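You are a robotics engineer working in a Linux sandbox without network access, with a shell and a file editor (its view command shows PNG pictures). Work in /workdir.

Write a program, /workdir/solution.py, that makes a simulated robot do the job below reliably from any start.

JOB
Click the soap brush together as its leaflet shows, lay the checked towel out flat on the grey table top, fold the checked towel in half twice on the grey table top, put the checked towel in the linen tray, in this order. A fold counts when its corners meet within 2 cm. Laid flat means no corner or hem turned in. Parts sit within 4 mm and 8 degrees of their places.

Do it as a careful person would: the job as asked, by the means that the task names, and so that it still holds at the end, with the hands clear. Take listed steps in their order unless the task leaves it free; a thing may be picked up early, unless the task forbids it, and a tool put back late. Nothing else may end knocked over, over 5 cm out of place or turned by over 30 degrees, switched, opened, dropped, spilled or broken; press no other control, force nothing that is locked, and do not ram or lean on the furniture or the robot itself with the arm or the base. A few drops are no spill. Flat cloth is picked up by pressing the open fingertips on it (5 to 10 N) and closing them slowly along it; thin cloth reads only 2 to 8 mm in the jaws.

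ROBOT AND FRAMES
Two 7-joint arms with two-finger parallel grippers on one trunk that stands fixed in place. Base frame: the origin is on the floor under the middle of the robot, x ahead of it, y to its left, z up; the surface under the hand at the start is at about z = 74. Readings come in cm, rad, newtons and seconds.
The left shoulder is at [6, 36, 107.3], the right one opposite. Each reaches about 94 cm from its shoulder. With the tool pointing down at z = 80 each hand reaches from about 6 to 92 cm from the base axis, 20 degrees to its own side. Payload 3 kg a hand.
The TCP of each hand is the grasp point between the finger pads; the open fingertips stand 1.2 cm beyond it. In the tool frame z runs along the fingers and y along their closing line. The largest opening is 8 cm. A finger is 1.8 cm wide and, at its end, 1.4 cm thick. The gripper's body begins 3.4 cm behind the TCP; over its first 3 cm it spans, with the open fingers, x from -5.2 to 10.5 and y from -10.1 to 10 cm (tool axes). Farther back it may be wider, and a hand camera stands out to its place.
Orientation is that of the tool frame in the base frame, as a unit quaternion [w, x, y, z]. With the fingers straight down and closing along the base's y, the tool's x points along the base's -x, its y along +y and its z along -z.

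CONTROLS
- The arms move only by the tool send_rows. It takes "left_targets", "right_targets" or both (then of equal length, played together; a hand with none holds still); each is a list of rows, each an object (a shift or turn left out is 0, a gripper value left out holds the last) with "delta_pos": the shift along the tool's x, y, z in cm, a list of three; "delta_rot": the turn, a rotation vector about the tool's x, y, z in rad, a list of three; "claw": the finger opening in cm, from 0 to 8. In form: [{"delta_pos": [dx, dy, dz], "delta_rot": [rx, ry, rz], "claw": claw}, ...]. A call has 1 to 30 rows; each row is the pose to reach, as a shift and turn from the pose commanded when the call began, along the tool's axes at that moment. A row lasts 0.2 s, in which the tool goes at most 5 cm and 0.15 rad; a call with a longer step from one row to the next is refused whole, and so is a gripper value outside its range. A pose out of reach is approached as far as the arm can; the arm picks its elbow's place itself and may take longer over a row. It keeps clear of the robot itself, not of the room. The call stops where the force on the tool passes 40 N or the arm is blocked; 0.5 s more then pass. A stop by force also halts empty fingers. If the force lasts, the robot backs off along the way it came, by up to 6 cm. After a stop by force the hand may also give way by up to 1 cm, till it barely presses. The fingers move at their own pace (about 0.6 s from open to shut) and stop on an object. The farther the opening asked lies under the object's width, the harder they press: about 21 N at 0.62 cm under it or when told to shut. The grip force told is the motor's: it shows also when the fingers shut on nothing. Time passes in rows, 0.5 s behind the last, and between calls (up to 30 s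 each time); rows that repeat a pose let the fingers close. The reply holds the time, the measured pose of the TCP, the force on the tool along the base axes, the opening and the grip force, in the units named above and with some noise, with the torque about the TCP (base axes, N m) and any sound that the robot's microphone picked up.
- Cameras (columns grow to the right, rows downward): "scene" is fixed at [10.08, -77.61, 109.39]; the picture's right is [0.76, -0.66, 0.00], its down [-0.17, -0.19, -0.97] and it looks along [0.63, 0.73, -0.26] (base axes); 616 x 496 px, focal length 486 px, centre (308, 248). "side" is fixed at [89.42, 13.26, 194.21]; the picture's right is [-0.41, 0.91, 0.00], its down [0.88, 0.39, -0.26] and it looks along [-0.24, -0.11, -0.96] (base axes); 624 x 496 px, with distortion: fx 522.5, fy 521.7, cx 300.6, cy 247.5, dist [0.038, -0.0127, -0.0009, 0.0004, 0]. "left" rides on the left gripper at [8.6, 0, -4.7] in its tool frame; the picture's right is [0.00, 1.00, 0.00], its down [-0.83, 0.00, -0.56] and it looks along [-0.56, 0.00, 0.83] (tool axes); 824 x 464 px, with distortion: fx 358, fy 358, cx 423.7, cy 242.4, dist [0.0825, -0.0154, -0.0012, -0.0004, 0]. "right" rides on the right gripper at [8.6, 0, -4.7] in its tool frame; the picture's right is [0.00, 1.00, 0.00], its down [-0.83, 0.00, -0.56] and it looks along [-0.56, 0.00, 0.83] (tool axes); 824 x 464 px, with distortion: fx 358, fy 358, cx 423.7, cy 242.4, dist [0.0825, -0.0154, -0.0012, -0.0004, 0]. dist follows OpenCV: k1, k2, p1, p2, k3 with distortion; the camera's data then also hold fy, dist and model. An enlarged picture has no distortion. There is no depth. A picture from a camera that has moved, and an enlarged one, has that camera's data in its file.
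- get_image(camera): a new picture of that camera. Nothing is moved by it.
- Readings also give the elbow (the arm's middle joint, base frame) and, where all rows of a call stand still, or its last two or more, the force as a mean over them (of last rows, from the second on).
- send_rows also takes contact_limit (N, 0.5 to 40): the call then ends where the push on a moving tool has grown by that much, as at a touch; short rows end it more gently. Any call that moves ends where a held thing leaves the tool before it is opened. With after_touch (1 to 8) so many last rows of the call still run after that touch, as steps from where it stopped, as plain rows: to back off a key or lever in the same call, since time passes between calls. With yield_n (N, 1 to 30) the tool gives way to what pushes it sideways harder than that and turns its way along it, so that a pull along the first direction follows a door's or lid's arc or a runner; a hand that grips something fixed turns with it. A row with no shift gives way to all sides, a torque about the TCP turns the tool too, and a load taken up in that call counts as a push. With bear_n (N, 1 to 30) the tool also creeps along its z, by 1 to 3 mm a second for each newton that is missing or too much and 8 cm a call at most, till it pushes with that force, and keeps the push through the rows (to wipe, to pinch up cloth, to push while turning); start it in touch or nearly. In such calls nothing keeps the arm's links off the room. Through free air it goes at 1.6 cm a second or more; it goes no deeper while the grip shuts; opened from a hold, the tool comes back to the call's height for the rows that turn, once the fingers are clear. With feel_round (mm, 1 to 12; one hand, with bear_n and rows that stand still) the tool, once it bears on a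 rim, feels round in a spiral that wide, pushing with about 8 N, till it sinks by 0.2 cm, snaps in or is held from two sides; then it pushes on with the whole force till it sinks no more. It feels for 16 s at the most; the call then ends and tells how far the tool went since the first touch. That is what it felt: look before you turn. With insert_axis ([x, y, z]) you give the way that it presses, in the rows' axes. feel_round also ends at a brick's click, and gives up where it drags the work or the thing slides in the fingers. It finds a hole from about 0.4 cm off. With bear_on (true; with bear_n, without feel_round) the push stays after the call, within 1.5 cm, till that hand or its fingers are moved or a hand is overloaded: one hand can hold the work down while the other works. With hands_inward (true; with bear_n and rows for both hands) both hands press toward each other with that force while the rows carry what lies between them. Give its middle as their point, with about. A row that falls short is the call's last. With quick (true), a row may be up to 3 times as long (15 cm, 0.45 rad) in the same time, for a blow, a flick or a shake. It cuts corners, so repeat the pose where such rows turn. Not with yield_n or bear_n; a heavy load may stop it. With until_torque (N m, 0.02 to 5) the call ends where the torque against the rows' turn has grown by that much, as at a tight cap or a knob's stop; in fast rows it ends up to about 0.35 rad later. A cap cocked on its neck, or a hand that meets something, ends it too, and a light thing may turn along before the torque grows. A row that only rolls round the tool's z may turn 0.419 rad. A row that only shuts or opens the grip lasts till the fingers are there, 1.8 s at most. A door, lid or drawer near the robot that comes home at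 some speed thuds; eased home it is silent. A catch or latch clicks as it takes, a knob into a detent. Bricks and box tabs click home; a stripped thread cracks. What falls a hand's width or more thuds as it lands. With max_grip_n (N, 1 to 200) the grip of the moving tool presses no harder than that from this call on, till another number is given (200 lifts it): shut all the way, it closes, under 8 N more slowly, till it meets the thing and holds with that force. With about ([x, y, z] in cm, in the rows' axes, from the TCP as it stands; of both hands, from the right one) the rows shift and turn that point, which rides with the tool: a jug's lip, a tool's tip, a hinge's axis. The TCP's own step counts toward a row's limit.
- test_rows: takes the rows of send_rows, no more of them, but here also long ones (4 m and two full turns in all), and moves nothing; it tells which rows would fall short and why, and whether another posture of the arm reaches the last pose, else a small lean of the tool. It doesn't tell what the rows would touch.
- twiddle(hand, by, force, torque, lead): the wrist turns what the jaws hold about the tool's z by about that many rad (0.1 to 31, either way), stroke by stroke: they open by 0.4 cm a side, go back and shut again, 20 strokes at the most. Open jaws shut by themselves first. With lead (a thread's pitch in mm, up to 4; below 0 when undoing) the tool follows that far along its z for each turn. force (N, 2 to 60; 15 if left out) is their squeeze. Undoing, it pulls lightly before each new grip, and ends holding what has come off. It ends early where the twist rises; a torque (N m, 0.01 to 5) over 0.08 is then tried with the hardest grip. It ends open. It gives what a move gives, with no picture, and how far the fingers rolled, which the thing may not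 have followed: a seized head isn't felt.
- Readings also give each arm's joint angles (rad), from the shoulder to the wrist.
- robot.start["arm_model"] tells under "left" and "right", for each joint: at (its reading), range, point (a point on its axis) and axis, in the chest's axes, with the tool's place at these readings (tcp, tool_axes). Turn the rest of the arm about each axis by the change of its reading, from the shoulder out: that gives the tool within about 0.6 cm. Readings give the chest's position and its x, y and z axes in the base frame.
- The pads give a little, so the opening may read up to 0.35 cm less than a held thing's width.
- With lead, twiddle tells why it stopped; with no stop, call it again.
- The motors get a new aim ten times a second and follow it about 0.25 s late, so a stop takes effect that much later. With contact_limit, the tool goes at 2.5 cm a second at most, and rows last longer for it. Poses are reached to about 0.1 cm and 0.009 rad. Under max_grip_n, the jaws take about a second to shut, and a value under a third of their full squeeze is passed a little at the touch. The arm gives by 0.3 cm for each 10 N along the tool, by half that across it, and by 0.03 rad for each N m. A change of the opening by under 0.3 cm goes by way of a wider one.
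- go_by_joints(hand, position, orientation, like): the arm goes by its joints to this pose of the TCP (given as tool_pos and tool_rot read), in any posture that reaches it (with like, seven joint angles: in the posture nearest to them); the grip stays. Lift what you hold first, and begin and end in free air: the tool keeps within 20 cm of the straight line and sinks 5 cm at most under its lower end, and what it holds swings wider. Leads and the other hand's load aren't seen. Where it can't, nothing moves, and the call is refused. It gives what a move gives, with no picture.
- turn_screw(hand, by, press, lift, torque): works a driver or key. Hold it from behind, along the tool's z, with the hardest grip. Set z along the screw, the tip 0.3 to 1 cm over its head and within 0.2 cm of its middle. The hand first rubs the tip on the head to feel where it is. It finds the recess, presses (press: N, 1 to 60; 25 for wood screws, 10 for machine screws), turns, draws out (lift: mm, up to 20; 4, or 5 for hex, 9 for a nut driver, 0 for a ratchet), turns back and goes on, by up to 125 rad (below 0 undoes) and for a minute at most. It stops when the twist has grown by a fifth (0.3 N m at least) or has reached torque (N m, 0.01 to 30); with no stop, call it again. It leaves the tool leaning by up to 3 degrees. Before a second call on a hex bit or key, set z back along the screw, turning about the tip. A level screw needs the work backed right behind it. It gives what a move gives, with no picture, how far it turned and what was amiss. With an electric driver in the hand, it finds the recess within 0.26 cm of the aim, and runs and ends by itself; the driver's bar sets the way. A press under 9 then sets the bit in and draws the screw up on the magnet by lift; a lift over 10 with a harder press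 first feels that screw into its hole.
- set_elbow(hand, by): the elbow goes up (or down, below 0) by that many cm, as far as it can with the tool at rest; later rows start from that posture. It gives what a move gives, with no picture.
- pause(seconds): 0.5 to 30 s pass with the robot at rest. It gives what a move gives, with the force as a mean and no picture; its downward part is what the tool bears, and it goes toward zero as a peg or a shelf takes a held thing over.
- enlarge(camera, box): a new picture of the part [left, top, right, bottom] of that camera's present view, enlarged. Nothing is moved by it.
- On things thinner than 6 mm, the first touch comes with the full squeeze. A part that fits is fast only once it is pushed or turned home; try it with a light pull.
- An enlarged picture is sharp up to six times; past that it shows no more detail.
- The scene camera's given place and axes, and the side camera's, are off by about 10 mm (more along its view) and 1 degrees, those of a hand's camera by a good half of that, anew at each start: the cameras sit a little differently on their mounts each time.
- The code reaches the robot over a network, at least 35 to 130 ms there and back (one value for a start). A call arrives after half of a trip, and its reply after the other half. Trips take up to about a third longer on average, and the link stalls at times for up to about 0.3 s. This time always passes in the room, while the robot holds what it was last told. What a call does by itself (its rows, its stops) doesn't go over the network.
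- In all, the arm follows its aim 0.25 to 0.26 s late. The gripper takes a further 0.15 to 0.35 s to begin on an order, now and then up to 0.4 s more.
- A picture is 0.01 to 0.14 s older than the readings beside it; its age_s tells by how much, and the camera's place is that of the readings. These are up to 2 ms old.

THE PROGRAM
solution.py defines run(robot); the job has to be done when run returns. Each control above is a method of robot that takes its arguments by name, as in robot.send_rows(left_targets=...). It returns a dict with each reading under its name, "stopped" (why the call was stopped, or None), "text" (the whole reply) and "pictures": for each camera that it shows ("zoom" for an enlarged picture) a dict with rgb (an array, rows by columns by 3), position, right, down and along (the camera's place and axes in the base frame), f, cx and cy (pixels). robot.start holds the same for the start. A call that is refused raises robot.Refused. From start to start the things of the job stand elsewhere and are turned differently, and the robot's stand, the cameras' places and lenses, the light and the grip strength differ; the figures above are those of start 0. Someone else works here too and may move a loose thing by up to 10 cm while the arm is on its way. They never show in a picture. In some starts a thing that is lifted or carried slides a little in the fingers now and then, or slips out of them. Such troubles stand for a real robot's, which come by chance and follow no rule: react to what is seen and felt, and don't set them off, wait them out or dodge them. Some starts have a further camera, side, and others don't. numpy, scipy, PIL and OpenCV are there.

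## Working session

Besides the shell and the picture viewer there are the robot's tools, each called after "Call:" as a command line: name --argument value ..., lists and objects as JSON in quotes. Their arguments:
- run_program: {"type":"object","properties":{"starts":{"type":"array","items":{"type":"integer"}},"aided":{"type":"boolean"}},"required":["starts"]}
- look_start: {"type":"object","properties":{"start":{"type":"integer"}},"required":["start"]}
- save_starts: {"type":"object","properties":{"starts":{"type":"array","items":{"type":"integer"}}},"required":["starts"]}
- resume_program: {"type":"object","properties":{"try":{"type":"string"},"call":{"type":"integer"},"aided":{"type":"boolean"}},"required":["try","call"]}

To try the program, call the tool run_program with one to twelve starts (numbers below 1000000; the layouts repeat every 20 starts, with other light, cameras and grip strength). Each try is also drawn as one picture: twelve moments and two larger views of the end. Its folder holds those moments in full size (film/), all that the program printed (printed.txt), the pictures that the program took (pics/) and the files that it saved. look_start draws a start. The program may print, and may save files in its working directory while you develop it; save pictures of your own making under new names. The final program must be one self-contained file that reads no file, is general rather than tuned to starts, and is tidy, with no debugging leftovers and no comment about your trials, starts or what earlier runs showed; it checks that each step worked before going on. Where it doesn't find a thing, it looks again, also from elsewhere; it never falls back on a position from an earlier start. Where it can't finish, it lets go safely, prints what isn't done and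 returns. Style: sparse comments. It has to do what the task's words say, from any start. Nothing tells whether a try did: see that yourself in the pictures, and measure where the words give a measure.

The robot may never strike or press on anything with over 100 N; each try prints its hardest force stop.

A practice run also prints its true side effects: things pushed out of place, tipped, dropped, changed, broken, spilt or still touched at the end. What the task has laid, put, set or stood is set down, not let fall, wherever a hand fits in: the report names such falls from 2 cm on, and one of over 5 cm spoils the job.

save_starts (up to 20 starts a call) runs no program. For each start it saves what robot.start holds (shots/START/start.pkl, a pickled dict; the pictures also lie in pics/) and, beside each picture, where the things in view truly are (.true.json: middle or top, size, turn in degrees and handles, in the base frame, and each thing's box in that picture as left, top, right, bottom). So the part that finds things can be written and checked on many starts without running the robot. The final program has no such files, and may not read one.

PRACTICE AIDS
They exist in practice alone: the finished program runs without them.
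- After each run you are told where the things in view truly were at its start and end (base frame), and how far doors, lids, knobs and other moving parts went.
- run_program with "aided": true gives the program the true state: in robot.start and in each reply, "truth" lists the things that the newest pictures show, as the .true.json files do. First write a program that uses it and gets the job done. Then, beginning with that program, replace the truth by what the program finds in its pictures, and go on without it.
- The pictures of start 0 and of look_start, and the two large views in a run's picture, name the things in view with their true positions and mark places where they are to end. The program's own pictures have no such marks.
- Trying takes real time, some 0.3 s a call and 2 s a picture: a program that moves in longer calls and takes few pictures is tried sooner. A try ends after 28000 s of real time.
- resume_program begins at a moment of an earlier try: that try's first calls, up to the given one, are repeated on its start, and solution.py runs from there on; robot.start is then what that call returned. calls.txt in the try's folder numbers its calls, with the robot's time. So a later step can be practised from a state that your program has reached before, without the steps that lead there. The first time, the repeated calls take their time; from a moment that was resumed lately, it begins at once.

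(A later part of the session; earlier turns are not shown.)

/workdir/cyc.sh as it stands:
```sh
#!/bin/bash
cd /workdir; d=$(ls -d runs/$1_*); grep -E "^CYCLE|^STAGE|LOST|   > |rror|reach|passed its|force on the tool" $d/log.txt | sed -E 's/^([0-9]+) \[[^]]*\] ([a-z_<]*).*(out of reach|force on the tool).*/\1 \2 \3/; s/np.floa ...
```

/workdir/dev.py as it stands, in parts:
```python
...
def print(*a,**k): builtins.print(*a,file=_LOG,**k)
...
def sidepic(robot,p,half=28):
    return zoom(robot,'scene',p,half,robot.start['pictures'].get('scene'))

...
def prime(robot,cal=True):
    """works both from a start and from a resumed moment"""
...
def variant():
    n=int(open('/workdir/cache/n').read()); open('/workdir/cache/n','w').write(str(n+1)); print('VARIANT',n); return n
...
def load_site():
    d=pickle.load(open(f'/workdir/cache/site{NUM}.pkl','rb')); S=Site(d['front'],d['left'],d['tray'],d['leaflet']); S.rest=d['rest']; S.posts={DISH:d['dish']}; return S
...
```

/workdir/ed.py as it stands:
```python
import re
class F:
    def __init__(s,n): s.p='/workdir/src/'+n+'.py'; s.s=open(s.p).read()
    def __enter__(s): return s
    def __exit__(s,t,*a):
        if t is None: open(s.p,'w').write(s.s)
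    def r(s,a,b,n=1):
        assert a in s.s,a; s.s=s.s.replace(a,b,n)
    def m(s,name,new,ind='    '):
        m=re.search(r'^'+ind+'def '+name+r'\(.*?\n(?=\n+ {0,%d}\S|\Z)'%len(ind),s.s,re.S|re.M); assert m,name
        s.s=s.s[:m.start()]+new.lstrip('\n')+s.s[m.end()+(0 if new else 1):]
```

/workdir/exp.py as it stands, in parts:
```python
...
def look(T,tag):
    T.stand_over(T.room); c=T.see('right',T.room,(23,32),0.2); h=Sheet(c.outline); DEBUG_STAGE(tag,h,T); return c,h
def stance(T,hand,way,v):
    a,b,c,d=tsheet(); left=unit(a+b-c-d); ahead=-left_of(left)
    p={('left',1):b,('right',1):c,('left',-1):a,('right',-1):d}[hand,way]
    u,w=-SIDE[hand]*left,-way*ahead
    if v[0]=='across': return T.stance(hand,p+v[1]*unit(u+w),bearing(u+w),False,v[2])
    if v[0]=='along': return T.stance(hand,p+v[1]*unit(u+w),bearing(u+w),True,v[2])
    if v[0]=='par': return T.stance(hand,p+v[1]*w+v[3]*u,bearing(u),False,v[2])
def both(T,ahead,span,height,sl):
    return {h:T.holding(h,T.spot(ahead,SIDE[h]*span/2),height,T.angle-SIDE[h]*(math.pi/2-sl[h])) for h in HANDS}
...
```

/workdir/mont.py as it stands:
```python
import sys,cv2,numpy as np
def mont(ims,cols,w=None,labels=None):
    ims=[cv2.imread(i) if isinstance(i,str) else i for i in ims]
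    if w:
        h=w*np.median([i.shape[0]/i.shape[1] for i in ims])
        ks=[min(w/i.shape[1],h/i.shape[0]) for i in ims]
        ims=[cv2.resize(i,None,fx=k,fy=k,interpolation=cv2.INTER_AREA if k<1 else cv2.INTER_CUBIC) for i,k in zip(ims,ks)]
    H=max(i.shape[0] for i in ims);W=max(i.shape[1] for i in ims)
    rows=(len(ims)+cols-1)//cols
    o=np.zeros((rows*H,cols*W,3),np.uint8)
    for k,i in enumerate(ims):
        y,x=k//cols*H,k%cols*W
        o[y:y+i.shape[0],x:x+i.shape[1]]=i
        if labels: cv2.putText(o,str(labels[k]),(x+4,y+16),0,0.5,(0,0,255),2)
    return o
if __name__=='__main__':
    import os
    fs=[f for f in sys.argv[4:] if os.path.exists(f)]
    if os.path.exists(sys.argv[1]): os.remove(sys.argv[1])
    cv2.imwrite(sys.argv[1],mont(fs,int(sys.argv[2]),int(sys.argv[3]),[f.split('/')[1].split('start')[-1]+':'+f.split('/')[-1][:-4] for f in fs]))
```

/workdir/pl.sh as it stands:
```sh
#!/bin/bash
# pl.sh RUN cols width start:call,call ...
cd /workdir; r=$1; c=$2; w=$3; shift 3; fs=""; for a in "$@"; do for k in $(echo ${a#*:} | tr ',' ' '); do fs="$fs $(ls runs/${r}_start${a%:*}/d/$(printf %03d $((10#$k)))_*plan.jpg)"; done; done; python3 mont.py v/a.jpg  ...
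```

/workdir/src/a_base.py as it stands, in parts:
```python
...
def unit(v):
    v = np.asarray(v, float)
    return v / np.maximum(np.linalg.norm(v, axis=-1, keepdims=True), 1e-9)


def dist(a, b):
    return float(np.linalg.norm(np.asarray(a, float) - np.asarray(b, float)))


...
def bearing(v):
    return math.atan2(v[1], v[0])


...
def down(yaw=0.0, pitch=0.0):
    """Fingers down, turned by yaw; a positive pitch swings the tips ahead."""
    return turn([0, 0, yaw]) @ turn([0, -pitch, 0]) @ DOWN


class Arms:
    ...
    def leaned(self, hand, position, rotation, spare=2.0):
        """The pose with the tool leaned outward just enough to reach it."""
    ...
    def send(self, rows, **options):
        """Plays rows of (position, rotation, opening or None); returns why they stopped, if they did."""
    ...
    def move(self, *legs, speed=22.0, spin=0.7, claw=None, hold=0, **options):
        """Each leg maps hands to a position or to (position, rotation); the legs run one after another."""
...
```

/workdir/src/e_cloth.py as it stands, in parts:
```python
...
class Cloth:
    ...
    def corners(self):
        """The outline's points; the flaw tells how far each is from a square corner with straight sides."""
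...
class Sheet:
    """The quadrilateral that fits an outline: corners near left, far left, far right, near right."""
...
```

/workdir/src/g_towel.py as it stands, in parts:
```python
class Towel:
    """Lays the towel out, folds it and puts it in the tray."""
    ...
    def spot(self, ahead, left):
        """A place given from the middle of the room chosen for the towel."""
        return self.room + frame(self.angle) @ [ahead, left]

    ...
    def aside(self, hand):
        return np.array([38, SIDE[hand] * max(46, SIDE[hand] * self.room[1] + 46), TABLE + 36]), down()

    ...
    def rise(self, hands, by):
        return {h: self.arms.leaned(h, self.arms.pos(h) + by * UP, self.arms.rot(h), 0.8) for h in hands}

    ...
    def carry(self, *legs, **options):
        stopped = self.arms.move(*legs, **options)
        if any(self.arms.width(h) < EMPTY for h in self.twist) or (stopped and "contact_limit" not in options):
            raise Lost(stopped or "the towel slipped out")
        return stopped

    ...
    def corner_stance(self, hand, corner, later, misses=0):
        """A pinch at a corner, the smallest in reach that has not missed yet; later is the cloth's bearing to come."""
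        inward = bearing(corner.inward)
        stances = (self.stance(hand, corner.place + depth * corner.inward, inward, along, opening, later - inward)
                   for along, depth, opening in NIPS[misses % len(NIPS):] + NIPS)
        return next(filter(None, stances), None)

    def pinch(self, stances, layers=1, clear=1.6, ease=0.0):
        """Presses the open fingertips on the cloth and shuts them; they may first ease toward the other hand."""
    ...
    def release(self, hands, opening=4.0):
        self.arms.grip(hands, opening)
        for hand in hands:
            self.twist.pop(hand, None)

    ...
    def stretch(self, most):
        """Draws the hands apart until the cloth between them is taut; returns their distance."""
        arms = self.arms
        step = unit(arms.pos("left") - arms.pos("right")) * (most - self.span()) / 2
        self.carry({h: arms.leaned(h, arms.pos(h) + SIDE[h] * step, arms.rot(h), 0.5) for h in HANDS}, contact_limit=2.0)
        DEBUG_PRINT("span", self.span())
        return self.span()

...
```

View /workdir/start0/pics/000_side.png

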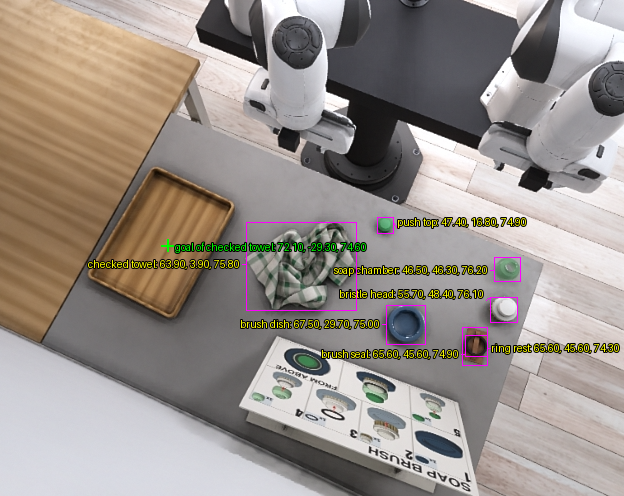

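```bash
cd /workdir && ls runs/043_start22/d | grep plan.jpg | tr '\n' ' '; sed -n '/^140 /,/^180 /p' runs/043_start22/log.txt | cut -c1-260
```

```text
021_begin_right_plan.jpg 110_find_right_plan.jpg 121_take_corner_left_plan.jpg 133_take_corner_right_plan.jpg 145_take_corner_right_plan.jpg 157_find_right_plan.jpg 160_find_right_plan.jpg 171_take_corner_left_plan.jpg 184_find_right_plan.jpg 195_take_corner_left_plan.jpg 209_find_right_plan.jpg 220_take_corner_left_plan.jpg 233_find_right_plan.jpg 244_take_corner_left_plan.jpg 257_find_right_plan.jpg 269_take_corner_left_plan.jpg 281_take_corner_right_plan.jpg 293_find_right_plan.jpg 296_find_right_plan.jpg 307_take_corner_left_plan.jpg 315_take_corner_left_plan.jpg 323_take_corner_left_plan.jpg 337_find_right_plan.jpg 348_take_corner_left_plan.jpg 140 [375|205.2] stretch<unravel l:[74.6,26.9,113.3] w0.25 g15 F[-1,-1,0] r:[75.5,-29.8,113.0] w0.21 g15 F[0,2,0] stops so far: 1, the hardest at 40 N
   > span 56.65
141 [382|207.9] open_diagonal<unravel l:[72.3,26.4,99.1] w0.25 g14 F[1,0,0] r:[73.5,-29.1,99.2] w0.21 g15 F[0,1,0] stops so far: 1, the hardest at 40 N
142 [390|210.5] open_diagonal<unravel l:[52.4,26.0,80.3] w0.25 g14 F[0,-1,0] r:[53.4,-29.8,80.3] w0.21 g15 F[0,1,0] stops so far: 1, the hardest at 40 N
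143 [393|211.6] release<open_diagonal r:[53.5,-29.8,80.3] w4.04 g0 F[0,0,0] stops so far: 1, the hardest at 40 N
144 [405|215.2] take_corner<open_diagonal r:[66.2,-7.4,107.6] w4.04 g0 F[-1,0,-1] stops so far: 1, the hardest at 40 N
     truth ([[52.4,29.0,80.1],[72.5,7.0,74.1],[51.5,-28.8,75.5],[72.9,-10.6,74.5]],0.57)
     sheet mid [61.18 -1.86] L[55.8  56.08] W[24.43 24.09] rag 11.0 blunt 15.5 area 910
   > corner [ 7. -9.] 0.12
146 [424|220.8] pinch<take_corner r:[70.6,-10.1,76.8] w4.52 g0 F[0,1,0] stops so far: 1, the hardest at 40 N
147 [427|221.8] pinch<take_corner r:[70.6,-10.2,75.6] w4.52 g0 F[0,0,0] stops so far: 1, the hardest at 40 N
148 [431|223.0] pinch<take_corner r:[70.7,-10.2,75.4] w4.52 g0 F[-1,-1,7] stops so far: 1, the hardest at 40 N
149 [448|227.5] pinch<take_corner r:[70.0,-8.7,75.4] w0.24 g16 F[0,-1,6] stops so far: 1, the hardest at 40 N
150 [452|228.7] pinch<take_corner r:[69.9,-8.8,75.8] w0.2 g16 F[0,0,0] stops so far: 1, the hardest at 40 N
   > pinched r 0.2/16
151 [464|232.5] lay<unravel l:[52.8,17.2,115.3] w0.26 g14 F[0,0,0] r:[53.3,-20.2,115.3] w0.2 g16 F[0,0,-1] stops so far: 1, the hardest at 40 N
152 [469|234.4] stretch<lay l:[52.7,19.3,115.3] w0.26 g14 F[0,-3,-1] r:[53.3,-22.5,115.3] w0.2 g17 F[0,2,0] stops so far: 1, the hardest at 40 N touch
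   > span 41.78
153 [484|239.7] lay<unravel l:[80.1,19.1,77.3] w0.26 g15 F[0,0,0] r:[81.0,-21.7,77.0] w0.2 g16 F[0,0,0] stops so far: 1, the hardest at 40 N
154 [487|242.0] release<lay l:[80.0,19.2,77.2] w5.04 g0 F[-1,-1,0] r:[81.0,-21.7,76.9] w5.03 g0 F[0,-1,0] stops so far: 1, the hardest at 40 N
155 [491|246.7] stand_over<find l:[37.8,46.1,110.0] w5.04 g0 F[0,-1,0] r:[61.5,-1.6,113.9] w5.03 g0 F[0,-1,-1] stops so far: 1, the hardest at 40 N
156 [493|248.6] stand_over<find r:[61.5,-1.4,114.0] w8.01 g0 F[0,0,0] stops so far: 1, the hardest at 40 N
     truth ([[80.5,22.2,74.7],[74.8,-7.9,74.3],[50.5,-27.9,74.3],[83.6,-23.8,74.6]],0.52)
     sheet mid [76.8  -9.01] L[55.24 58.17] W[25.92 27.25] rag 13.1 blunt 21.0 area 825
158 [495|250.1] stand_over<find l:[38.1,46.0,110.0] w5.04 g0 F[-1,0,0] r:[66.2,-9.7,114.1] w8.01 g0 F[0,1,0] stops so far: 1, the hardest at 40 N
159 [495|250.9] stand_over<find r:[66.2,-9.7,114.1] w8.01 g0 F[1,1,0] stops so far: 1, the hardest at 40 N
     sheet mid [76.83 -8.78] L[55.63 58.52] W[25.84 27.36] rag 13.1 blunt 21.0 area 832
STAGE -1 @160  open 0.52
   > hems []
161 [497|251.8] unravel<spread l:[38.0,46.0,110.0] w5.04 g0 F[0,-1,0] stops so far: 1, the hardest at 40 N
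162 [500|256.9] pinch<unravel r:[81.8,-22.5,79.2] w4.69 g0 F[0,0,0] stops so far: 1, the hardest at 40 N
163 [503|259.3] pinch<unravel r:[81.6,-22.3,75.8] w4.68 g0 F[0,0,-1] stops so far: 1, the hardest at 40 N
164 [506|261.2] pinch<unravel r:[81.7,-22.3,75.4] w4.75 g0 F[0,1,6] stops so far: 1, the hardest at 40 N
165 [516|264.8] pinch<unravel r:[81.7,-22.3,75.4] w1.08 g13 F[0,0,7] stops so far: 1, the hardest at 40 N
166 [519|265.9] pinch<unravel r:[81.6,-22.3,75.8] w0.95 g18 F[0,1,1] stops so far: 1, the hardest at 40 N
   > pinched r 0.95/18
167 [533|270.4] trail<unravel l:[52.0,49.3,104.0] w7.99 g0 F[0,0,0] r:[63.2,13.3,133.2] w0.98 g21 F[0,0,-1] stops so far: 1, the hardest at 40 N
     truth ([[71.5,13.1,88.3],[72.0,13.2,91.2],[57.4,15.4,102.8],[62.5,12.5,134.2]],0.11)
   > hang r 47.05
169 [545|274.5] trail<unravel r:[64.8,-24.7,95.2] w0.96 g19 F[0,0,1] stops so far: 1, the hardest at 40 N
170 [552|277.8] take_corner<trail l:[65.7,10.4,107.2] w7.99 g0 F[0,1,0] stops so far: 1, the hardest at 40 N
     truth ([[68.3,4.2,74.1],[68.1,7.7,74.7],[63.8,0.8,77.8],[64.5,-25.7,95.9]],0.25)
     sheet mid [62.3  -2.95] L[28.83 29.2 ] W[12.68 12.52] rag 2.3 blunt 2.0 area 355
   > corner [-2. 14.] 0.74
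172 [563|282.2] pinch<take_corner l:[63.7,10.2,76.7] w4.4 g0 F[1,0,0] stops so far: 1, the hardest at 40 N
173 [565|283.7] pinch<take_corner l:[63.6,10.1,75.7] w4.51 g0 F[1,0,0] stops so far: 1, the hardest at 40 N
174 [568|284.8] pinch<take_corner l:[63.7,10.0,75.4] w4.49 g0 F[-1,1,6] stops so far: 1, the hardest at 40 N
175 [578|289.3] pinch<take_corner l:[63.7,10.0,75.4] w0.26 g15 F[0,-1,6] stops so far: 1, the hardest at 40 N
176 [580|290.5] pinch<take_corner l:[63.6,10.1,76.0] w0.27 g14 F[0,0,0] stops so far: 1, the hardest at 40 N
   > pinched l 0.27/14
177 [585|292.0] unravel<spread l:[63.8,10.4,81.2] w0.27 g14 F[0,0,0] r:[64.2,-21.8,79.2] w0.96 g19 F[-1,0,-1] stops so far: 1, the hardest at 40 N
178 [588|293.2] release<unravel r:[64.2,-21.7,79.1] w3.96 g0 F[0,0,0] stops so far: 1, the hardest at 40 N
179 [600|297.1] trail<unravel l:[64.0,-8.7,123.2] w0.27 g14 F[0,0,-1] r:[54.2,-46.9,102.3] w7.95 g0 F[0,0,0] left hand out of reach, approached as far as the arm can: row 13 (row 13: joint 1 at its end (1 is at the shou stops so far: 1, the hardest at 40 N
   > LOST the hand fell short of its aim
180 [620|304.5] let_go<stow l:[63.6,4.6,78.0] w0.27 g15 F[1,0,2] r:[38.1,-47.4,110.0] w7.95 g0 F[-1,0,0] stops so far: 1, the hardest at 40 N
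```

```bash
cd /workdir && ./pl.sh 043 4 460 22:145,160,281,296 21:244 28:229,280 30:185; python3 -c "
import pickle
s=pickle.load(open('shots/0/start.pkl','rb'))
for h in ('left','right'):
    m=s['arm_model'][h]
    print(h,{k:v for k,v in m.items()})
"
```

```text
left {'at': [-0.01239, -0.6812, 0.02182, 2.7557, 0.01588, 1.06709, -0.00297], 'range': [[-2.86234, 2.86234], [-1.72788, 1.72788], [-2.86234, 2.86234], [0.10472, 3.03687], [-2.86234, 2.86234], [-0.57596, 3.12414], [-3.64774, 2.07694]], 'point': [[6.0, 36.0, 0.0], [6.0, 36.0, 0.0], [-13.9, 35.75, 24.55], [-7.49, 35.65, 29.74], [30.12, 35.64, 18.43], [30.12, 35.64, 18.43], [38.92, 35.66, 7.73]], 'axis': [[0.0, 0.0, -1.0], [-0.0125, 0.9999, 0.0], [0.6297, 0.0078, -0.7768], [0.0046, 0.9999, 0.0138], [-0.8758, -0.0027, 0.4827], [-0.0031, 1.0, 0.0], [0.0, 0.0, 1.0]], 'slides': [False, False, False, False, False, False, False], 'tcp': [38.92, 35.66, -2.27], 'tool_axes': [[-1.0, 0.0, 0.0], [0.0, 1.0, 0.0], [0.0, 0.0, -1.0]]}
right {'at': [0.53442, -0.03962, 0.09687, 2.1951, 0.00454, 0.98611, 0.62867], 'range': [[-2.86234, 2.86234], [-1.72788, 1.72788], [-2.86234, 2.86234], [0.10472, 3.03687], [-2.86234, 2.86234], [-0.57596, 3.12414], [-3.64774, 2.07694]], 'point': [[6.0, -36.0, 0.0], [6.0, -36.0, 0.0], [4.92, -36.64, 31.58], [11.57, -31.77, 31.9], [41.13, -10.23, 17.58], [41.13, -10.23, 17.58], [48.25, -5.06, 6.88]], 'axis': [[0.0, 0.0, 1.0], [-0.5093, 0.8606, 0.0], [-0.0342, -0.0202, 0.9992], [-0.5901, 0.8073, -0.0038], [0.6744, 0.4904, -0.552], [-0.5881, 0.8088, 0.0], [0.0, -0.0001, -1.0]], 'slides': [False, False, False, False, False, False, False], 'tcp': [48.25, -5.06, -3.12], 'tool_axes': [[-1.0, 0.0, 0.0], [0.0, 1.0, -0.0001], [0.0, -0.0001, -1.0]]}
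```

View /workdir/v/a.jpg

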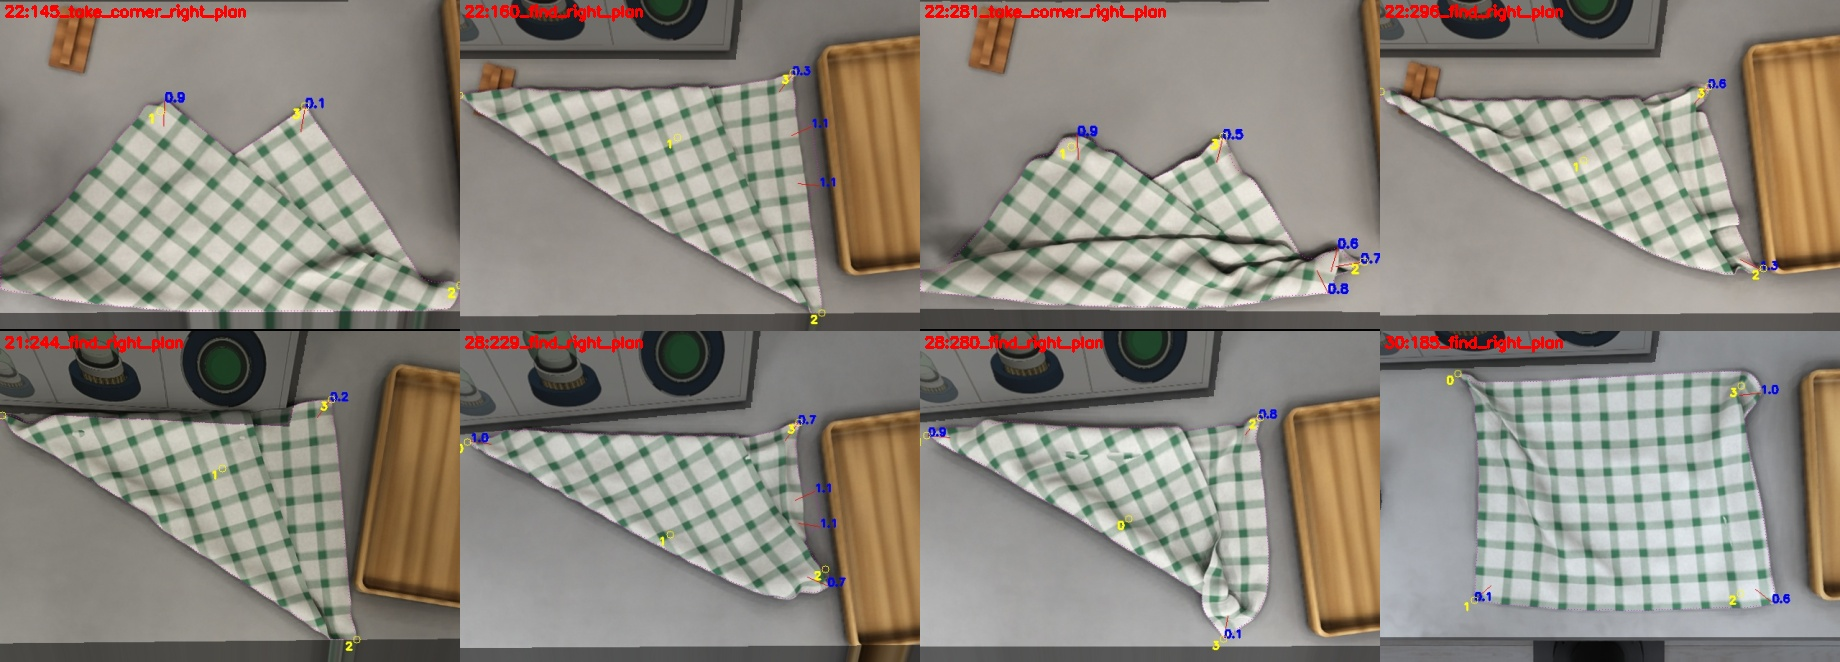

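```bash
cd /workdir && python3 - <<'E'
import json,glob
for f in sorted(glob.glob('runs/043_start22/d/*.json')):
    n=int(f.split('/')[-1][:3])
    if n<100 or n>260: continue
    L=json.load(open(f))['last']
    print(f.split('/')[-1][:22],[round(v) for v in L['left_tool_pos']],[round(v,1) for v in L['left_joint angles']],'R',[round(v,1) for v in L['right_joint angles']])
E
cat /tmp/m2.py; for d in runs/043_start* runs/032_start*; do grep -A2 -E "release<open_diagonal" $d/log.txt | grep -oE "^[0-9]+ .*take_corner<open_diagonal" | awk -v d=$d '{printf "%s:%d ", d, $1+1}'; done; ./pl.sh 043 4 460 24:147,159,171,183 27:163,175,242,254
```

```text
104_assemble_left.json [66, 33, 90] [0.1, 0.4, -0.1, 2.0, 0.0, 0.7, 0.0] R [0.2, -0.8, -0.4, 2.6, -0.3, 1.3, -0.0]
107_sight_tray_right.j [38, 46, 110] [-0.1, -0.7, -0.2, 2.6, -0.1, 1.2, -0.2] R [0.2, 0.5, -0.4, 1.2, 0.2, 1.7, -0.2]
110_find_right.json [38, 46, 110] [-0.1, -0.7, -0.2, 2.6, -0.1, 1.2, -0.2] R [0.6, 0.4, -0.3, 1.3, 0.2, 1.7, 0.3]
118_trail_left.json [52, 49, 104] [0.5, 0.0, -1.0, 2.2, 0.7, 1.4, -2.3] R [0.6, 0.4, 0.1, 1.0, -0.1, 1.2, -0.8]
121_take_corner_left.j [66, 10, 107] [0.8, 0.7, -0.7, 1.1, 0.5, 1.8, 0.2] R [0.3, 0.3, -0.1, 2.0, 0.0, 0.9, -1.4]
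130_trail_right.json [64, -16, 133] [1.0, 0.5, -0.4, 0.9, 0.2, 1.1, -0.9] R [-0.2, 0.1, -0.3, 2.1, 0.7, 1.4, -2.3]
133_take_corner_right. [64, 21, 104] [0.8, 0.2, -0.6, 1.9, 0.1, 1.0, -1.4] R [0.4, 0.6, -0.1, 1.2, 0.1, 1.7, 0.3]
145_take_corner_right. [52, 26, 80] [0.7, 0.4, -0.4, 2.5, 0.4, 0.4, -1.7] R [0.3, 0.6, 0.2, 1.2, 0.0, 1.6, 0.4]
157_find_right.json [38, 46, 110] [0.4, -0.9, -0.6, 2.6, -0.4, 1.3, 0.1] R [0.4, 0.5, 0.1, 1.2, 0.0, 1.6, 0.6]
160_find_right.json [38, 46, 110] [0.4, -0.8, -0.6, 2.6, -0.4, 1.3, 0.1] R [0.3, 0.5, 0.1, 1.2, 0.0, 1.7, 0.4]
168_trail_left.json [52, 49, 104] [1.2, -1.1, -1.5, 2.2, -0.4, 1.2, -1.4] R [0.4, 0.5, 0.4, 0.9, -0.3, 1.3, -0.8]
171_take_corner_left.j [66, 10, 107] [2.9, -0.8, -2.1, 1.2, -0.5, 1.8, 0.7] R [-0.1, 0.3, 0.3, 2.0, -0.1, 0.8, -1.3]
184_find_right.json [38, 46, 110] [0.9, -1.2, -0.9, 2.6, -0.8, 1.6, 0.5] R [-0.1, 0.7, 1.0, 1.2, -0.4, 1.7, 0.8]
192_trail_left.json [52, 49, 104] [1.2, -1.4, -1.4, 2.2, -0.7, 1.3, -1.2] R [0.1, 0.6, 1.1, 0.9, -0.7, 1.3, 0.9]
195_take_corner_left.j [66, 11, 107] [2.9, -0.9, -2.0, 1.2, -0.5, 1.8, 0.7] R [-0.8, 0.5, 1.1, 2.0, -0.5, 1.0, 0.5]
209_find_right.json [38, 46, 110] [1.0, -1.3, -0.9, 2.6, -0.9, 1.7, 0.5] R [0.5, 0.4, 0.1, 1.2, 0.1, 1.6, 0.5]
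217_trail_left.json [52, 49, 104] [1.2, -1.4, -1.4, 2.2, -0.7, 1.3, -1.2] R [1.2, 0.6, -0.9, 1.0, 0.6, 1.3, 2.1]
220_take_corner_left.j [66, 10, 108] [2.9, -0.9, -2.0, 1.2, -0.5, 1.8, 0.7] R [1.1, 0.7, -1.0, 2.0, 0.7, 0.9, 1.3]
233_find_right.json [38, 46, 110] [0.9, -1.3, -0.9, 2.6, -0.8, 1.6, 0.5] R [0.5, 0.4, -0.0, 1.2, 0.1, 1.6, 0.5]
241_trail_left.json [52, 50, 104] [1.2, -1.4, -1.4, 2.2, -0.7, 1.3, -1.2] R [0.4, 0.5, 0.5, 1.0, -0.3, 1.2, -2.3]
244_take_corner_left.j [66, 10, 108] [2.9, -0.9, -2.0, 1.2, -0.5, 1.8, 0.7] R [-0.2, 0.3, 0.4, 2.0, -0.2, 0.8, -2.8]
257_find_right.json [38, 46, 110] [0.9, -1.3, -0.9, 2.6, -0.8, 1.6, 0.5] R [-0.2, 0.7, 1.1, 1.2, -0.4, 1.7, 0.8]
exec(open('/workdir/dev.py').read())
from mont import mont
class P: pass
def plan(f):
    d=np.load(f); p=Plan.__new__(Plan); p.rgb,p.seen,p.origin,p.cell,p.z=d['rgb'],d['seen'],d['origin'],float(d['cell']),float(d['z'])
    r,c=np.mgrid[:p.seen.shape[0],:p.seen.shape[1]]; p.xy=np.stack([p.origin[0]-p.cell*r,p.origin[1]-p.cell*c],-1); return p
if __name__=='__main__':
  for f in sorted(glob.glob('runs/03[2468]*/d/*npz')):
    t={t['name']:t for t in json.load(open(f[:-9]+'.json'))['truth'] or []}.get('checked towel')
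    if t and t['lies_open']>0.86:
        h=Sheet(Cloth(plan(f)).outline); C=np.array(t['own_corners'])[:,:2]
        print(f[5:22],t['lies_open'],h.lengths.round(1),h.widths.round(1),'%.1f %.1f'%(h.ragged,h.blunt),'area %.3f'%(Cloth(plan(f)).area/47/33),np.array([np.linalg.norm(C-c,axis=1).min() for c in h.corners]).round(1))
runs/043_start21:146 runs/043_start21:229 runs/043_start22:145 runs/043_start22:281 runs/043_start24:135 runs/043_start26:139 runs/043_start26:222 runs/043_start27:151 runs/043_start27:230 runs/043_start28:155 runs/043_start28:214 runs/043_start28:265 runs/043_start30:172 runs/043_start31:169 runs/043_start31:260 
```

View /workdir/v/a.jpg

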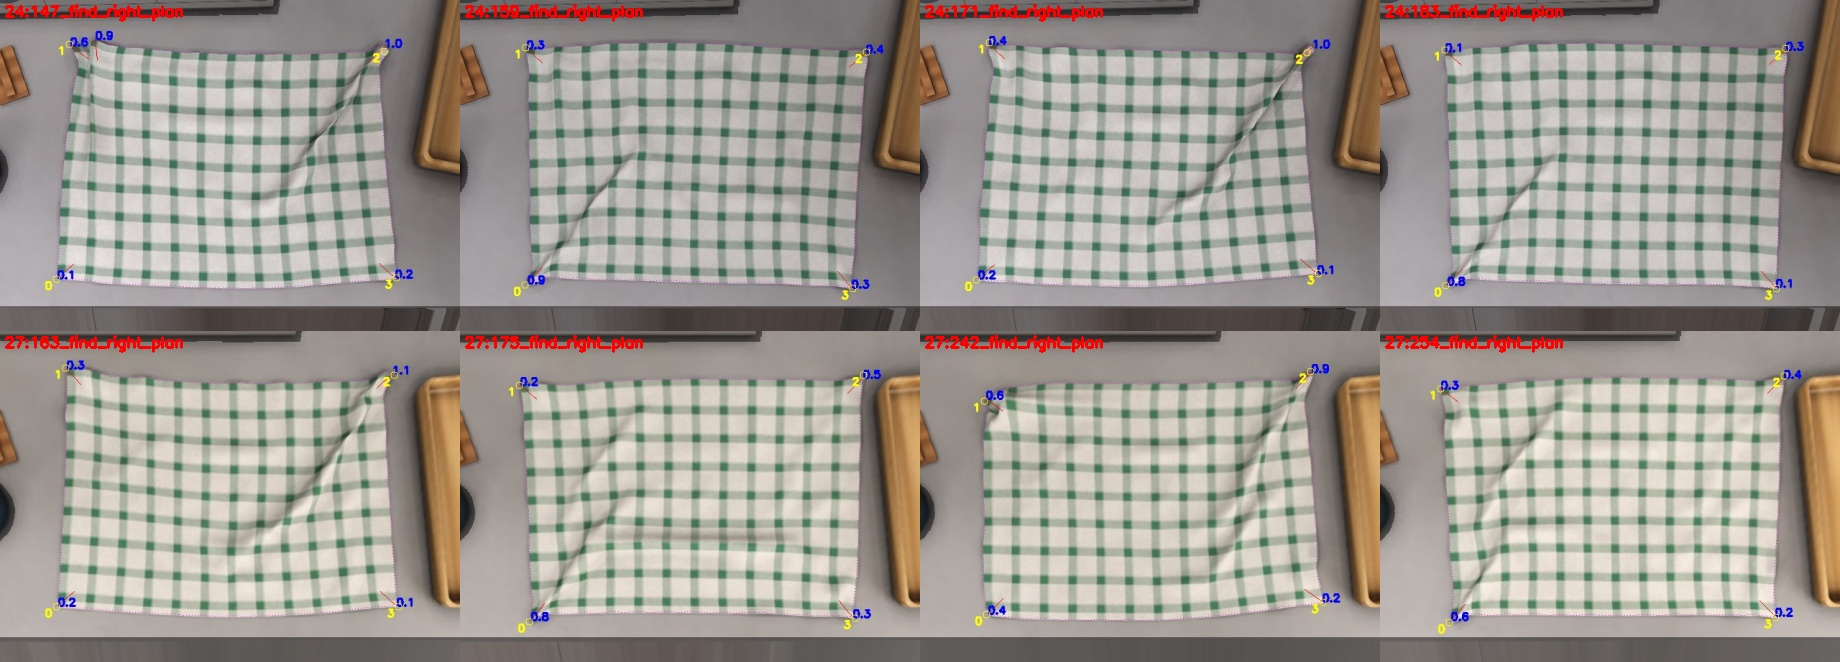

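```bash
cd /workdir && python3 - <<'E'
from ed import F
with F('g_towel') as f:
    f.r("np.array([38, SIDE[hand] * max(46, SIDE[hand] * self.room[1] + 46), TABLE + 36])","np.array([58, SIDE[hand] * max(46, SIDE[hand] * self.room[1] + 46), TABLE + 38])")
    f.r("at((52, start[1] - 36 * side), TABLE + 30), down(1.45 * side, 0.75))","at((max(54, start[0] - 6), start[1] - 36 * side), TABLE + 30), down(1.45 * side, 0.75))")
with F('a_base') as f:
    f.r("if max(abs(joints[0]), abs(joints[2])) > 1.3 or","if abs(joints[0]) > 1.3 or abs(joints[2]) > 0.7 or")
E
cat >> exp.py <<'E'
def smooth(R,T,h,v):
    A=T.arms; a,b,c,d=h.corners; way=1 if h.lengths[1]<h.lengths[0] else -1
    S={};goal={}
    for hand,p in zip(HANDS,(b,c) if way>0 else (a,d)):
        u,w=-SIDE[hand]*h.left,-way*h.ahead
        if v==0: S[hand]=T.stance(hand,p+3*u+6.5*w,bearing(u),False,0.5); goal[hand]=(-2.2*u-0.5*w,0.5)
        if v==1: S[hand]=T.stance(hand,p+4.2*(u+w),bearing(u+w),False,3.5); goal[hand]=(-1.8*u-1.0*w,5.0)
        if v==2: S[hand]=T.stance(hand,p+3*u+9.5*w,bearing(u),False,8); goal[hand]=(-2.2*u-0.5*w,8)
        if v==3: S[hand]=T.stance(hand,p+3*u+3*w,bearing(u),False,0.5); goal[hand]=(-2.2*u-1.2*w,0.5)
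    A.move({h:A.leaned(h,s[0]+12*UP,s[1],0.8) for h,s in S.items()},{h:(s[0]+1.6*UP,s[1]) for h,s in S.items()},claw={h:s[3] for h,s in S.items()},max_grip_n=200)
    A.move({h:(s[0]+0.3*UP,s[1]) for h,s in S.items()},contact_limit=3)
    A.send({h:[(A.pos(h)+k*at(goal[h][0],0),A.rot(h),goal[h][1] if k>0 else None) for k in (0,0,0,0.2,0.4,0.6,0.8,1,1)] for h in S},bear_n=4)
    A.move(T.rise(HANDS,6))
E
cat > solution.py <<'E'
exec(open('/workdir/dev.py').read()); exec(open('/workdir/exp.py').read())
@guarded
def run(robot):
    v=variant(); R,A,E=prime(robot); T=Towel(A,E,load_site())
    c,h=look(T,'a'); print('CYCLE',v)
    smooth(R,T,h,v%4); c,h=look(T,'b')
E
echo 0 > cache/n
```

```text
(no output)
```

Call:
resume_program --try "043_start24" --call 171 --aided true

```text
start 24: the program ran to its end; ended at 306 s after 14 calls; force stops 0; side effects: none; picture: runs/045_start24/film.png
truly, at the start (base frame, cm): brush dish middle [63.4, 21.5, 75.0], turned 88.0 degrees; bristle head middle [53.5, 21.7, 76.1], turned -37.0 degrees; brush seal middle [78.5, 33.4, 74.9], turned -71.0 degrees; soap chamber middle [78.4, 17.1, 76.2], turned 43.0 degrees; push top middle [54.0, 32.2, 74.9], turned -134.0 degrees; checked towel middle [63.7, -10.8, 75.8], its own corners [[57.9, 0.2, 74.1], [67.0, -5.0, 74.1], [70.3, -6.8, 74.5], [52.8, -26.2, 74.3]], 25% lying open; grey table top top [77.7, -4.8, 74.0], turned -90.0 degrees; linen tray top [78.8, -36.9, 74.6], turned -101.0 degrees; ring rest middle [78.5, 33.4, 74.3], turned -71.0 degrees; linen tray middle [78.8, -36.9, 75.4], turned -101.0 degrees
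truly, at the end (base frame, cm): brush dish middle [65.4, 38.4, 75.0], turned 91.0 degrees; bristle head middle [65.3, 38.3, 76.9], turned -31.0 degrees; brush seal middle [65.4, 38.3, 77.9], turned -77.0 degrees; soap chamber middle [65.3, 38.3, 80.4], turned 38.0 degrees; push top middle [65.3, 38.3, 82.9], turned -128.0 degrees; checked towel middle [66.9, 2.4, 74.1], its own corners [[50.1, 26.2, 74.2], [83.6, 25.2, 74.3], [82.8, -20.8, 74.1], [50.8, -21.4, 74.1]], 97% lying open; grey table top top [77.7, -4.8, 74.0], turned -90.0 degrees; linen tray top [78.8, -36.9, 74.6], turned -101.0 degrees
```

Call:
resume_program --try "043_start24" --call 171 --aided true

```text
start 24: the program ran to its end; ended at 306 s after 14 calls; force stops 0; side effects: none; picture: runs/046_start24/film.png
truly, at the start (base frame, cm): brush dish middle [63.4, 21.5, 75.0], turned 88.0 degrees; bristle head middle [53.5, 21.7, 76.1], turned -37.0 degrees; brush seal middle [78.5, 33.4, 74.9], turned -71.0 degrees; soap chamber middle [78.4, 17.1, 76.2], turned 43.0 degrees; push top middle [54.0, 32.2, 74.9], turned -134.0 degrees; checked towel middle [63.7, -10.8, 75.8], its own corners [[57.9, 0.2, 74.1], [67.0, -5.0, 74.1], [70.3, -6.8, 74.5], [52.8, -26.2, 74.3]], 25% lying open; grey table top top [77.7, -4.8, 74.0], turned -90.0 degrees; linen tray top [78.8, -36.9, 74.6], turned -101.0 degrees; ring rest middle [78.5, 33.4, 74.3], turned -71.0 degrees; linen tray middle [78.8, -36.9, 75.4], turned -101.0 degrees
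truly, at the end (base frame, cm): brush dish middle [65.4, 38.4, 75.0], turned 91.0 degrees; bristle head middle [65.3, 38.3, 76.9], turned -31.0 degrees; brush seal middle [65.4, 38.3, 77.9], turned -77.0 degrees; soap chamber middle [65.3, 38.3, 80.4], turned 38.0 degrees; push top middle [65.3, 38.3, 82.9], turned -128.0 degrees; checked towel middle [67.1, 2.6, 74.1], its own corners [[50.2, 26.3, 74.3], [83.7, 25.8, 74.1], [84.0, -21.0, 74.1], [50.7, -21.3, 74.1]], 99% lying open; grey table top top [77.7, -4.8, 74.0], turned -90.0 degrees; linen tray top [78.8, -36.9, 74.6], turned -101.0 degrees
```

Call:
resume_program --try "043_start24" --call 171 --aided true

```text
start 24: the program ran to its end; ended at 304 s after 14 calls; force stops 0; side effects: none; picture: runs/047_start24/film.png
truly, at the start (base frame, cm): brush dish middle [63.4, 21.5, 75.0], turned 88.0 degrees; bristle head middle [53.5, 21.7, 76.1], turned -37.0 degrees; brush seal middle [78.5, 33.4, 74.9], turned -71.0 degrees; soap chamber middle [78.4, 17.1, 76.2], turned 43.0 degrees; push top middle [54.0, 32.2, 74.9], turned -134.0 degrees; checked towel middle [63.7, -10.8, 75.8], its own corners [[57.9, 0.2, 74.1], [67.0, -5.0, 74.1], [70.3, -6.8, 74.5], [52.8, -26.2, 74.3]], 25% lying open; grey table top top [77.7, -4.8, 74.0], turned -90.0 degrees; linen tray top [78.8, -36.9, 74.6], turned -101.0 degrees; ring rest middle [78.5, 33.4, 74.3], turned -71.0 degrees; linen tray middle [78.8, -36.9, 75.4], turned -101.0 degrees
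truly, at the end (base frame, cm): brush dish middle [65.4, 38.4, 75.0], turned 91.0 degrees; bristle head middle [65.3, 38.3, 76.9], turned -31.0 degrees; brush seal middle [65.4, 38.3, 77.9], turned -77.0 degrees; soap chamber middle [65.3, 38.3, 80.4], turned 38.0 degrees; push top middle [65.3, 38.3, 82.9], turned -128.0 degrees; checked towel middle [67.0, 2.4, 74.1], its own corners [[50.2, 26.2, 74.2], [83.6, 25.2, 74.2], [83.0, -20.5, 74.1], [50.8, -21.5, 74.1]], 96% lying open; grey table top top [77.7, -4.8, 74.0], turned -90.0 degrees; linen tray top [78.8, -36.9, 74.6], turned -101.0 degrees
```

Call:
resume_program --try "043_start24" --call 171 --aided true

```text
start 24: the program ran to its end; ended at 292 s after 7 calls; force stops 0; side effects: none; picture: runs/048_start24/film.png
truly, at the start (base frame, cm): brush dish middle [63.4, 21.5, 75.0], turned 88.0 degrees; bristle head middle [53.5, 21.7, 76.1], turned -37.0 degrees; brush seal middle [78.5, 33.4, 74.9], turned -71.0 degrees; soap chamber middle [78.4, 17.1, 76.2], turned 43.0 degrees; push top middle [54.0, 32.2, 74.9], turned -134.0 degrees; checked towel middle [63.7, -10.8, 75.8], its own corners [[57.9, 0.2, 74.1], [67.0, -5.0, 74.1], [70.3, -6.8, 74.5], [52.8, -26.2, 74.3]], 25% lying open; grey table top top [77.7, -4.8, 74.0], turned -90.0 degrees; linen tray top [78.8, -36.9, 74.6], turned -101.0 degrees; ring rest middle [78.5, 33.4, 74.3], turned -71.0 degrees; linen tray middle [78.8, -36.9, 75.4], turned -101.0 degrees
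truly, at the end (base frame, cm): brush dish middle [65.4, 38.4, 75.0], turned 91.0 degrees; bristle head middle [65.3, 38.3, 76.9], turned -31.0 degrees; brush seal middle [65.4, 38.3, 77.9], turned -77.0 degrees; soap chamber middle [65.3, 38.3, 80.4], turned 38.0 degrees; push top middle [65.3, 38.3, 82.9], turned -128.0 degrees; checked towel middle [66.0, 2.4, 74.2], its own corners [[49.9, 26.4, 74.2], [82.6, 24.4, 74.6], [81.6, -19.6, 74.1], [50.8, -21.3, 74.1]], 92% lying open; grey table top top [77.7, -4.8, 74.0], turned -90.0 degrees; linen tray top [78.8, -36.9, 74.6], turned -101.0 degrees
```

```bash
cd /workdir && for r in 045 046 047 048; do ./cyc.sh $r; done; python3 mont.py v/a.jpg 4 460 $(for r in 045 046 047 048; do ls runs/${r}_*/d/*plan.jpg | tail -1; done)
```

```text
STAGE a @007 mid[0. 0.] L[46.7 43.2] W[32.9 31.2] r1.5 b0.5 a0.942 open 0.92;
C 0;STAGE b @014 mid[1. 0.] L[47.1 45.9] W[33.2 32.1] r1.0 b0.6 a0.986 open 0.97;
STAGE a @007 mid[0. 0.] L[46.7 43.2] W[32.9 31.3] r1.6 b0.4 a0.943 open 0.92;
C 1;STAGE b @014 mid[1. 0.] L[47.1 47. ] W[33.4 32.8] r0.5 b0.4 a1.006 open 0.99;
STAGE a @007 mid[0. 0.] L[46.7 43.2] W[32.9 31.2] r1.6 b0.4 a0.943 open 0.92;
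C 2;STAGE b @014 mid[1. 0.] L[47.3 45.9] W[33. 32.] r0.9 b0.6 a0.980 open 0.96;
STAGE a @007 mid[0. 0.] L[46.7 43.2] W[32.9 31.3] r1.6 b0.5 a0.942 open 0.92;
C 3;TypeError: 'NoneType' object is not subscriptable;
```

View /workdir/v/a.jpg

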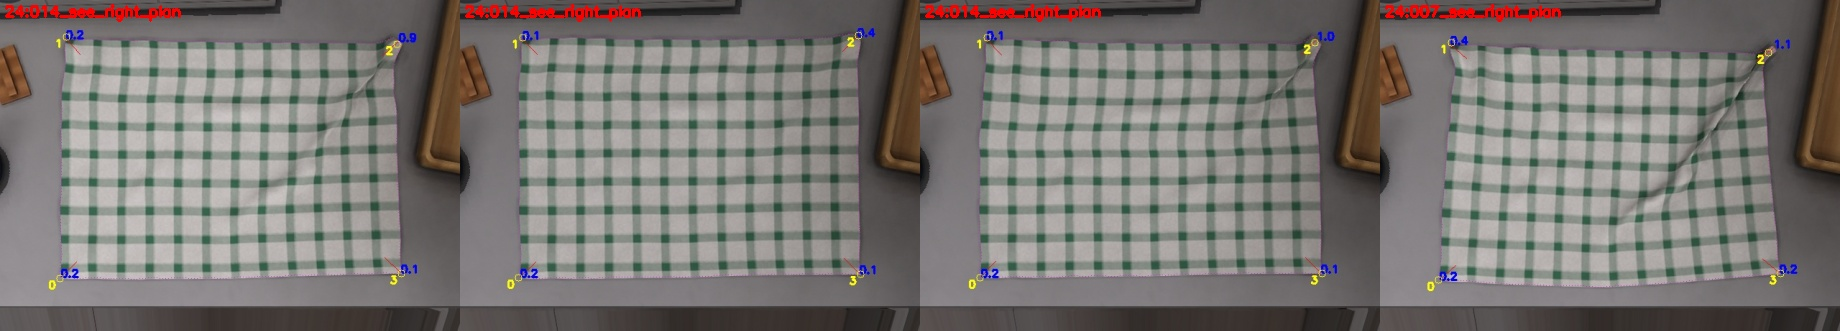

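```bash
cd /workdir && cat >> exp.py <<'E'
def blunt(c,h):
    k=int(np.argmax([np.linalg.norm(c.outline-p,axis=1).min() for p in h.corners])); p=h.corners[k]
    hand='left' if k<2 else 'right'; u=-SIDE[hand]*h.left; w=h.ahead*(1 if k in(0,3) else -1)
    return hand,p,unit(u+w)
def rub(R,T,c,h,depth,run):
    A=T.arms; hand,p,n=blunt(c,h); A.go(OTHER[hand],T.aside(OTHER[hand]))
    s=T.stance(hand,p+depth*n,bearing(n),False,6)
    A.move({hand:A.leaned(hand,s[0]+12*UP,s[1],0.8)},{hand:(s[0]+1.6*UP,s[1])},claw={hand:6},max_grip_n=200)
    A.move({hand:(s[0]+0.3*UP,s[1])},contact_limit=3); p0=A.pos(hand)
    A.send({hand:[(p0+k*at(n,0),A.rot(hand),None) for k in (0,0,*np.arange(0,run+.1,1.0))]},bear_n=4); sidepic(R,at(p+5*n,74),12)
    A.send({hand:[(p0+k*at(n,0),A.rot(hand),None) for k in np.arange(run,-.1,-1.0)]},bear_n=4)
    A.move(T.rise([hand],6))
def relay(R,T,c,hem,way,path):
    A=T.arms; h=Sheet(c.outline); a,b,cc,d=h.corners
    K={hand:min(c.corners(),key=lambda k:dist(k.place,p)) for hand,p in zip(HANDS,(b,cc) if hem>0 else (a,d))}
    T.pinch({hand:T.corner_stance(hand,k,bearing(k.inward),0) for hand,k in K.items()},ease=1.6)
    slant,span=-way*math.pi/4,np.clip(T.span()-2,26,39)
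    T.carry(T.rise(HANDS,8),T.both(-way*4,span,40,slant),T.both(-way*13,span,40,slant))
    span=T.stretch(48)-0.8; sidepic(R,at(T.spot(-way*13,0),94),27)
    T.carry(*(T.both(way*x,span,z,slant) for x,z in path),speed=16); T.release(HANDS,5)
EDGE=[(-23,38),(-23,22),(-10,12),(4,5),(11,3.5),(14.5,1.5)]
E
cat > solution.py <<'E'
exec(open('/workdir/dev.py').read()); exec(open('/workdir/exp.py').read())
@guarded
def run(robot):
    v=variant(); R,A,E=prime(robot); T=Towel(A,E,load_site())
    c,h=look(T,'a'); print('CYCLE',v)
    if v==0: rub(R,T,c,h,10,9)
    if v==1: relay(R,T,c,-1,-1,[(-19,34),(-16,29),(-10,25),(0,15),(10,6),(22,3)])
    if v==2: relay(R,T,c,-1,1,EDGE)
    c,h=look(T,'b')
E
echo 0 > cache/n
```

```text
(no output)
```

Call:
resume_program --try "043_start26" --call 151 --aided true

```text
start 26: the program ran to its end; ended at 261 s after 17 calls; force stops 0; side effects: none; picture: runs/049_start26/film.png
truly, at the start (base frame, cm): brush dish middle [84.9, 29.7, 75.0], turned -11.0 degrees; bristle head middle [71.8, 30.5, 76.1], turned 73.0 degrees; brush seal middle [79.2, 40.6, 74.9], turned -115.0 degrees; soap chamber middle [58.2, 37.7, 76.2], turned -156.0 degrees; push top middle [58.7, 20.5, 74.9], turned 173.0 degrees; checked towel middle [70.1, -0.8, 75.8], its own corners [[67.8, 10.9, 74.1], [75.4, 3.3, 74.2], [78.1, 2.9, 74.1], [57.5, -7.1, 74.1]], 23% lying open; grey table top top [82.7, 0.2, 74.0], turned -90.0 degrees; linen tray top [83.0, -31.9, 74.6], turned -93.0 degrees; ring rest middle [79.2, 40.6, 74.3], turned -115.0 degrees; linen tray middle [83.0, -31.9, 75.4], turned -93.0 degrees
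truly, at the end (base frame, cm): brush dish middle [70.3, 43.2, 75.0], turned -15.0 degrees; bristle head middle [70.5, 43.2, 76.9], turned 74.0 degrees; brush seal middle [70.5, 43.2, 77.9], turned -131.0 degrees; soap chamber middle [70.5, 43.2, 80.4], turned -155.0 degrees; push top middle [70.5, 43.2, 82.9], turned 173.0 degrees; checked towel middle [70.7, 8.1, 74.2], its own corners [[53.8, 31.1, 74.1], [86.6, 29.6, 75.0], [88.1, -14.0, 74.1], [56.0, -16.3, 74.1]], 94% lying open; grey table top top [82.7, 0.2, 74.0], turned -90.0 degrees; linen tray top [83.0, -31.9, 74.6], turned -93.0 degrees; ring rest middle [79.2, 40.6, 74.3], turned -116.0 degrees
```

Call:
resume_program --try "043_start26" --call 151 --aided true

```text
start 26: the program ran to its end; ended at 269 s after 20 calls; force stops 0; side effects: none; picture: runs/050_start26/film.png
truly, at the start (base frame, cm): brush dish middle [84.9, 29.7, 75.0], turned -11.0 degrees; bristle head middle [71.8, 30.5, 76.1], turned 73.0 degrees; brush seal middle [79.2, 40.6, 74.9], turned -115.0 degrees; soap chamber middle [58.2, 37.7, 76.2], turned -156.0 degrees; push top middle [58.7, 20.5, 74.9], turned 173.0 degrees; checked towel middle [70.1, -0.8, 75.8], its own corners [[67.8, 10.9, 74.1], [75.4, 3.3, 74.2], [78.1, 2.9, 74.1], [57.5, -7.1, 74.1]], 23% lying open; grey table top top [82.7, 0.2, 74.0], turned -90.0 degrees; linen tray top [83.0, -31.9, 74.6], turned -93.0 degrees; ring rest middle [79.2, 40.6, 74.3], turned -115.0 degrees; linen tray middle [83.0, -31.9, 75.4], turned -93.0 degrees
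truly, at the end (base frame, cm): brush dish middle [70.3, 43.2, 75.0], turned -15.0 degrees; bristle head middle [70.5, 43.2, 76.9], turned 74.0 degrees; brush seal middle [70.5, 43.2, 77.9], turned -131.0 degrees; soap chamber middle [70.5, 43.2, 80.4], turned -155.0 degrees; push top middle [70.5, 43.2, 82.9], turned 173.0 degrees; checked towel middle [62.7, 6.1, 73.6], its own corners [[48.9, 29.3, 69.1], [74.8, 24.3, 74.1], [78.8, -17.5, 74.1], [49.6, -17.2, 69.1]], 85% lying open; grey table top top [82.7, 0.2, 74.0], turned -90.0 degrees; linen tray top [83.0, -31.9, 74.6], turned -93.0 degrees; ring rest middle [79.2, 40.6, 74.3], turned -116.0 degrees
```

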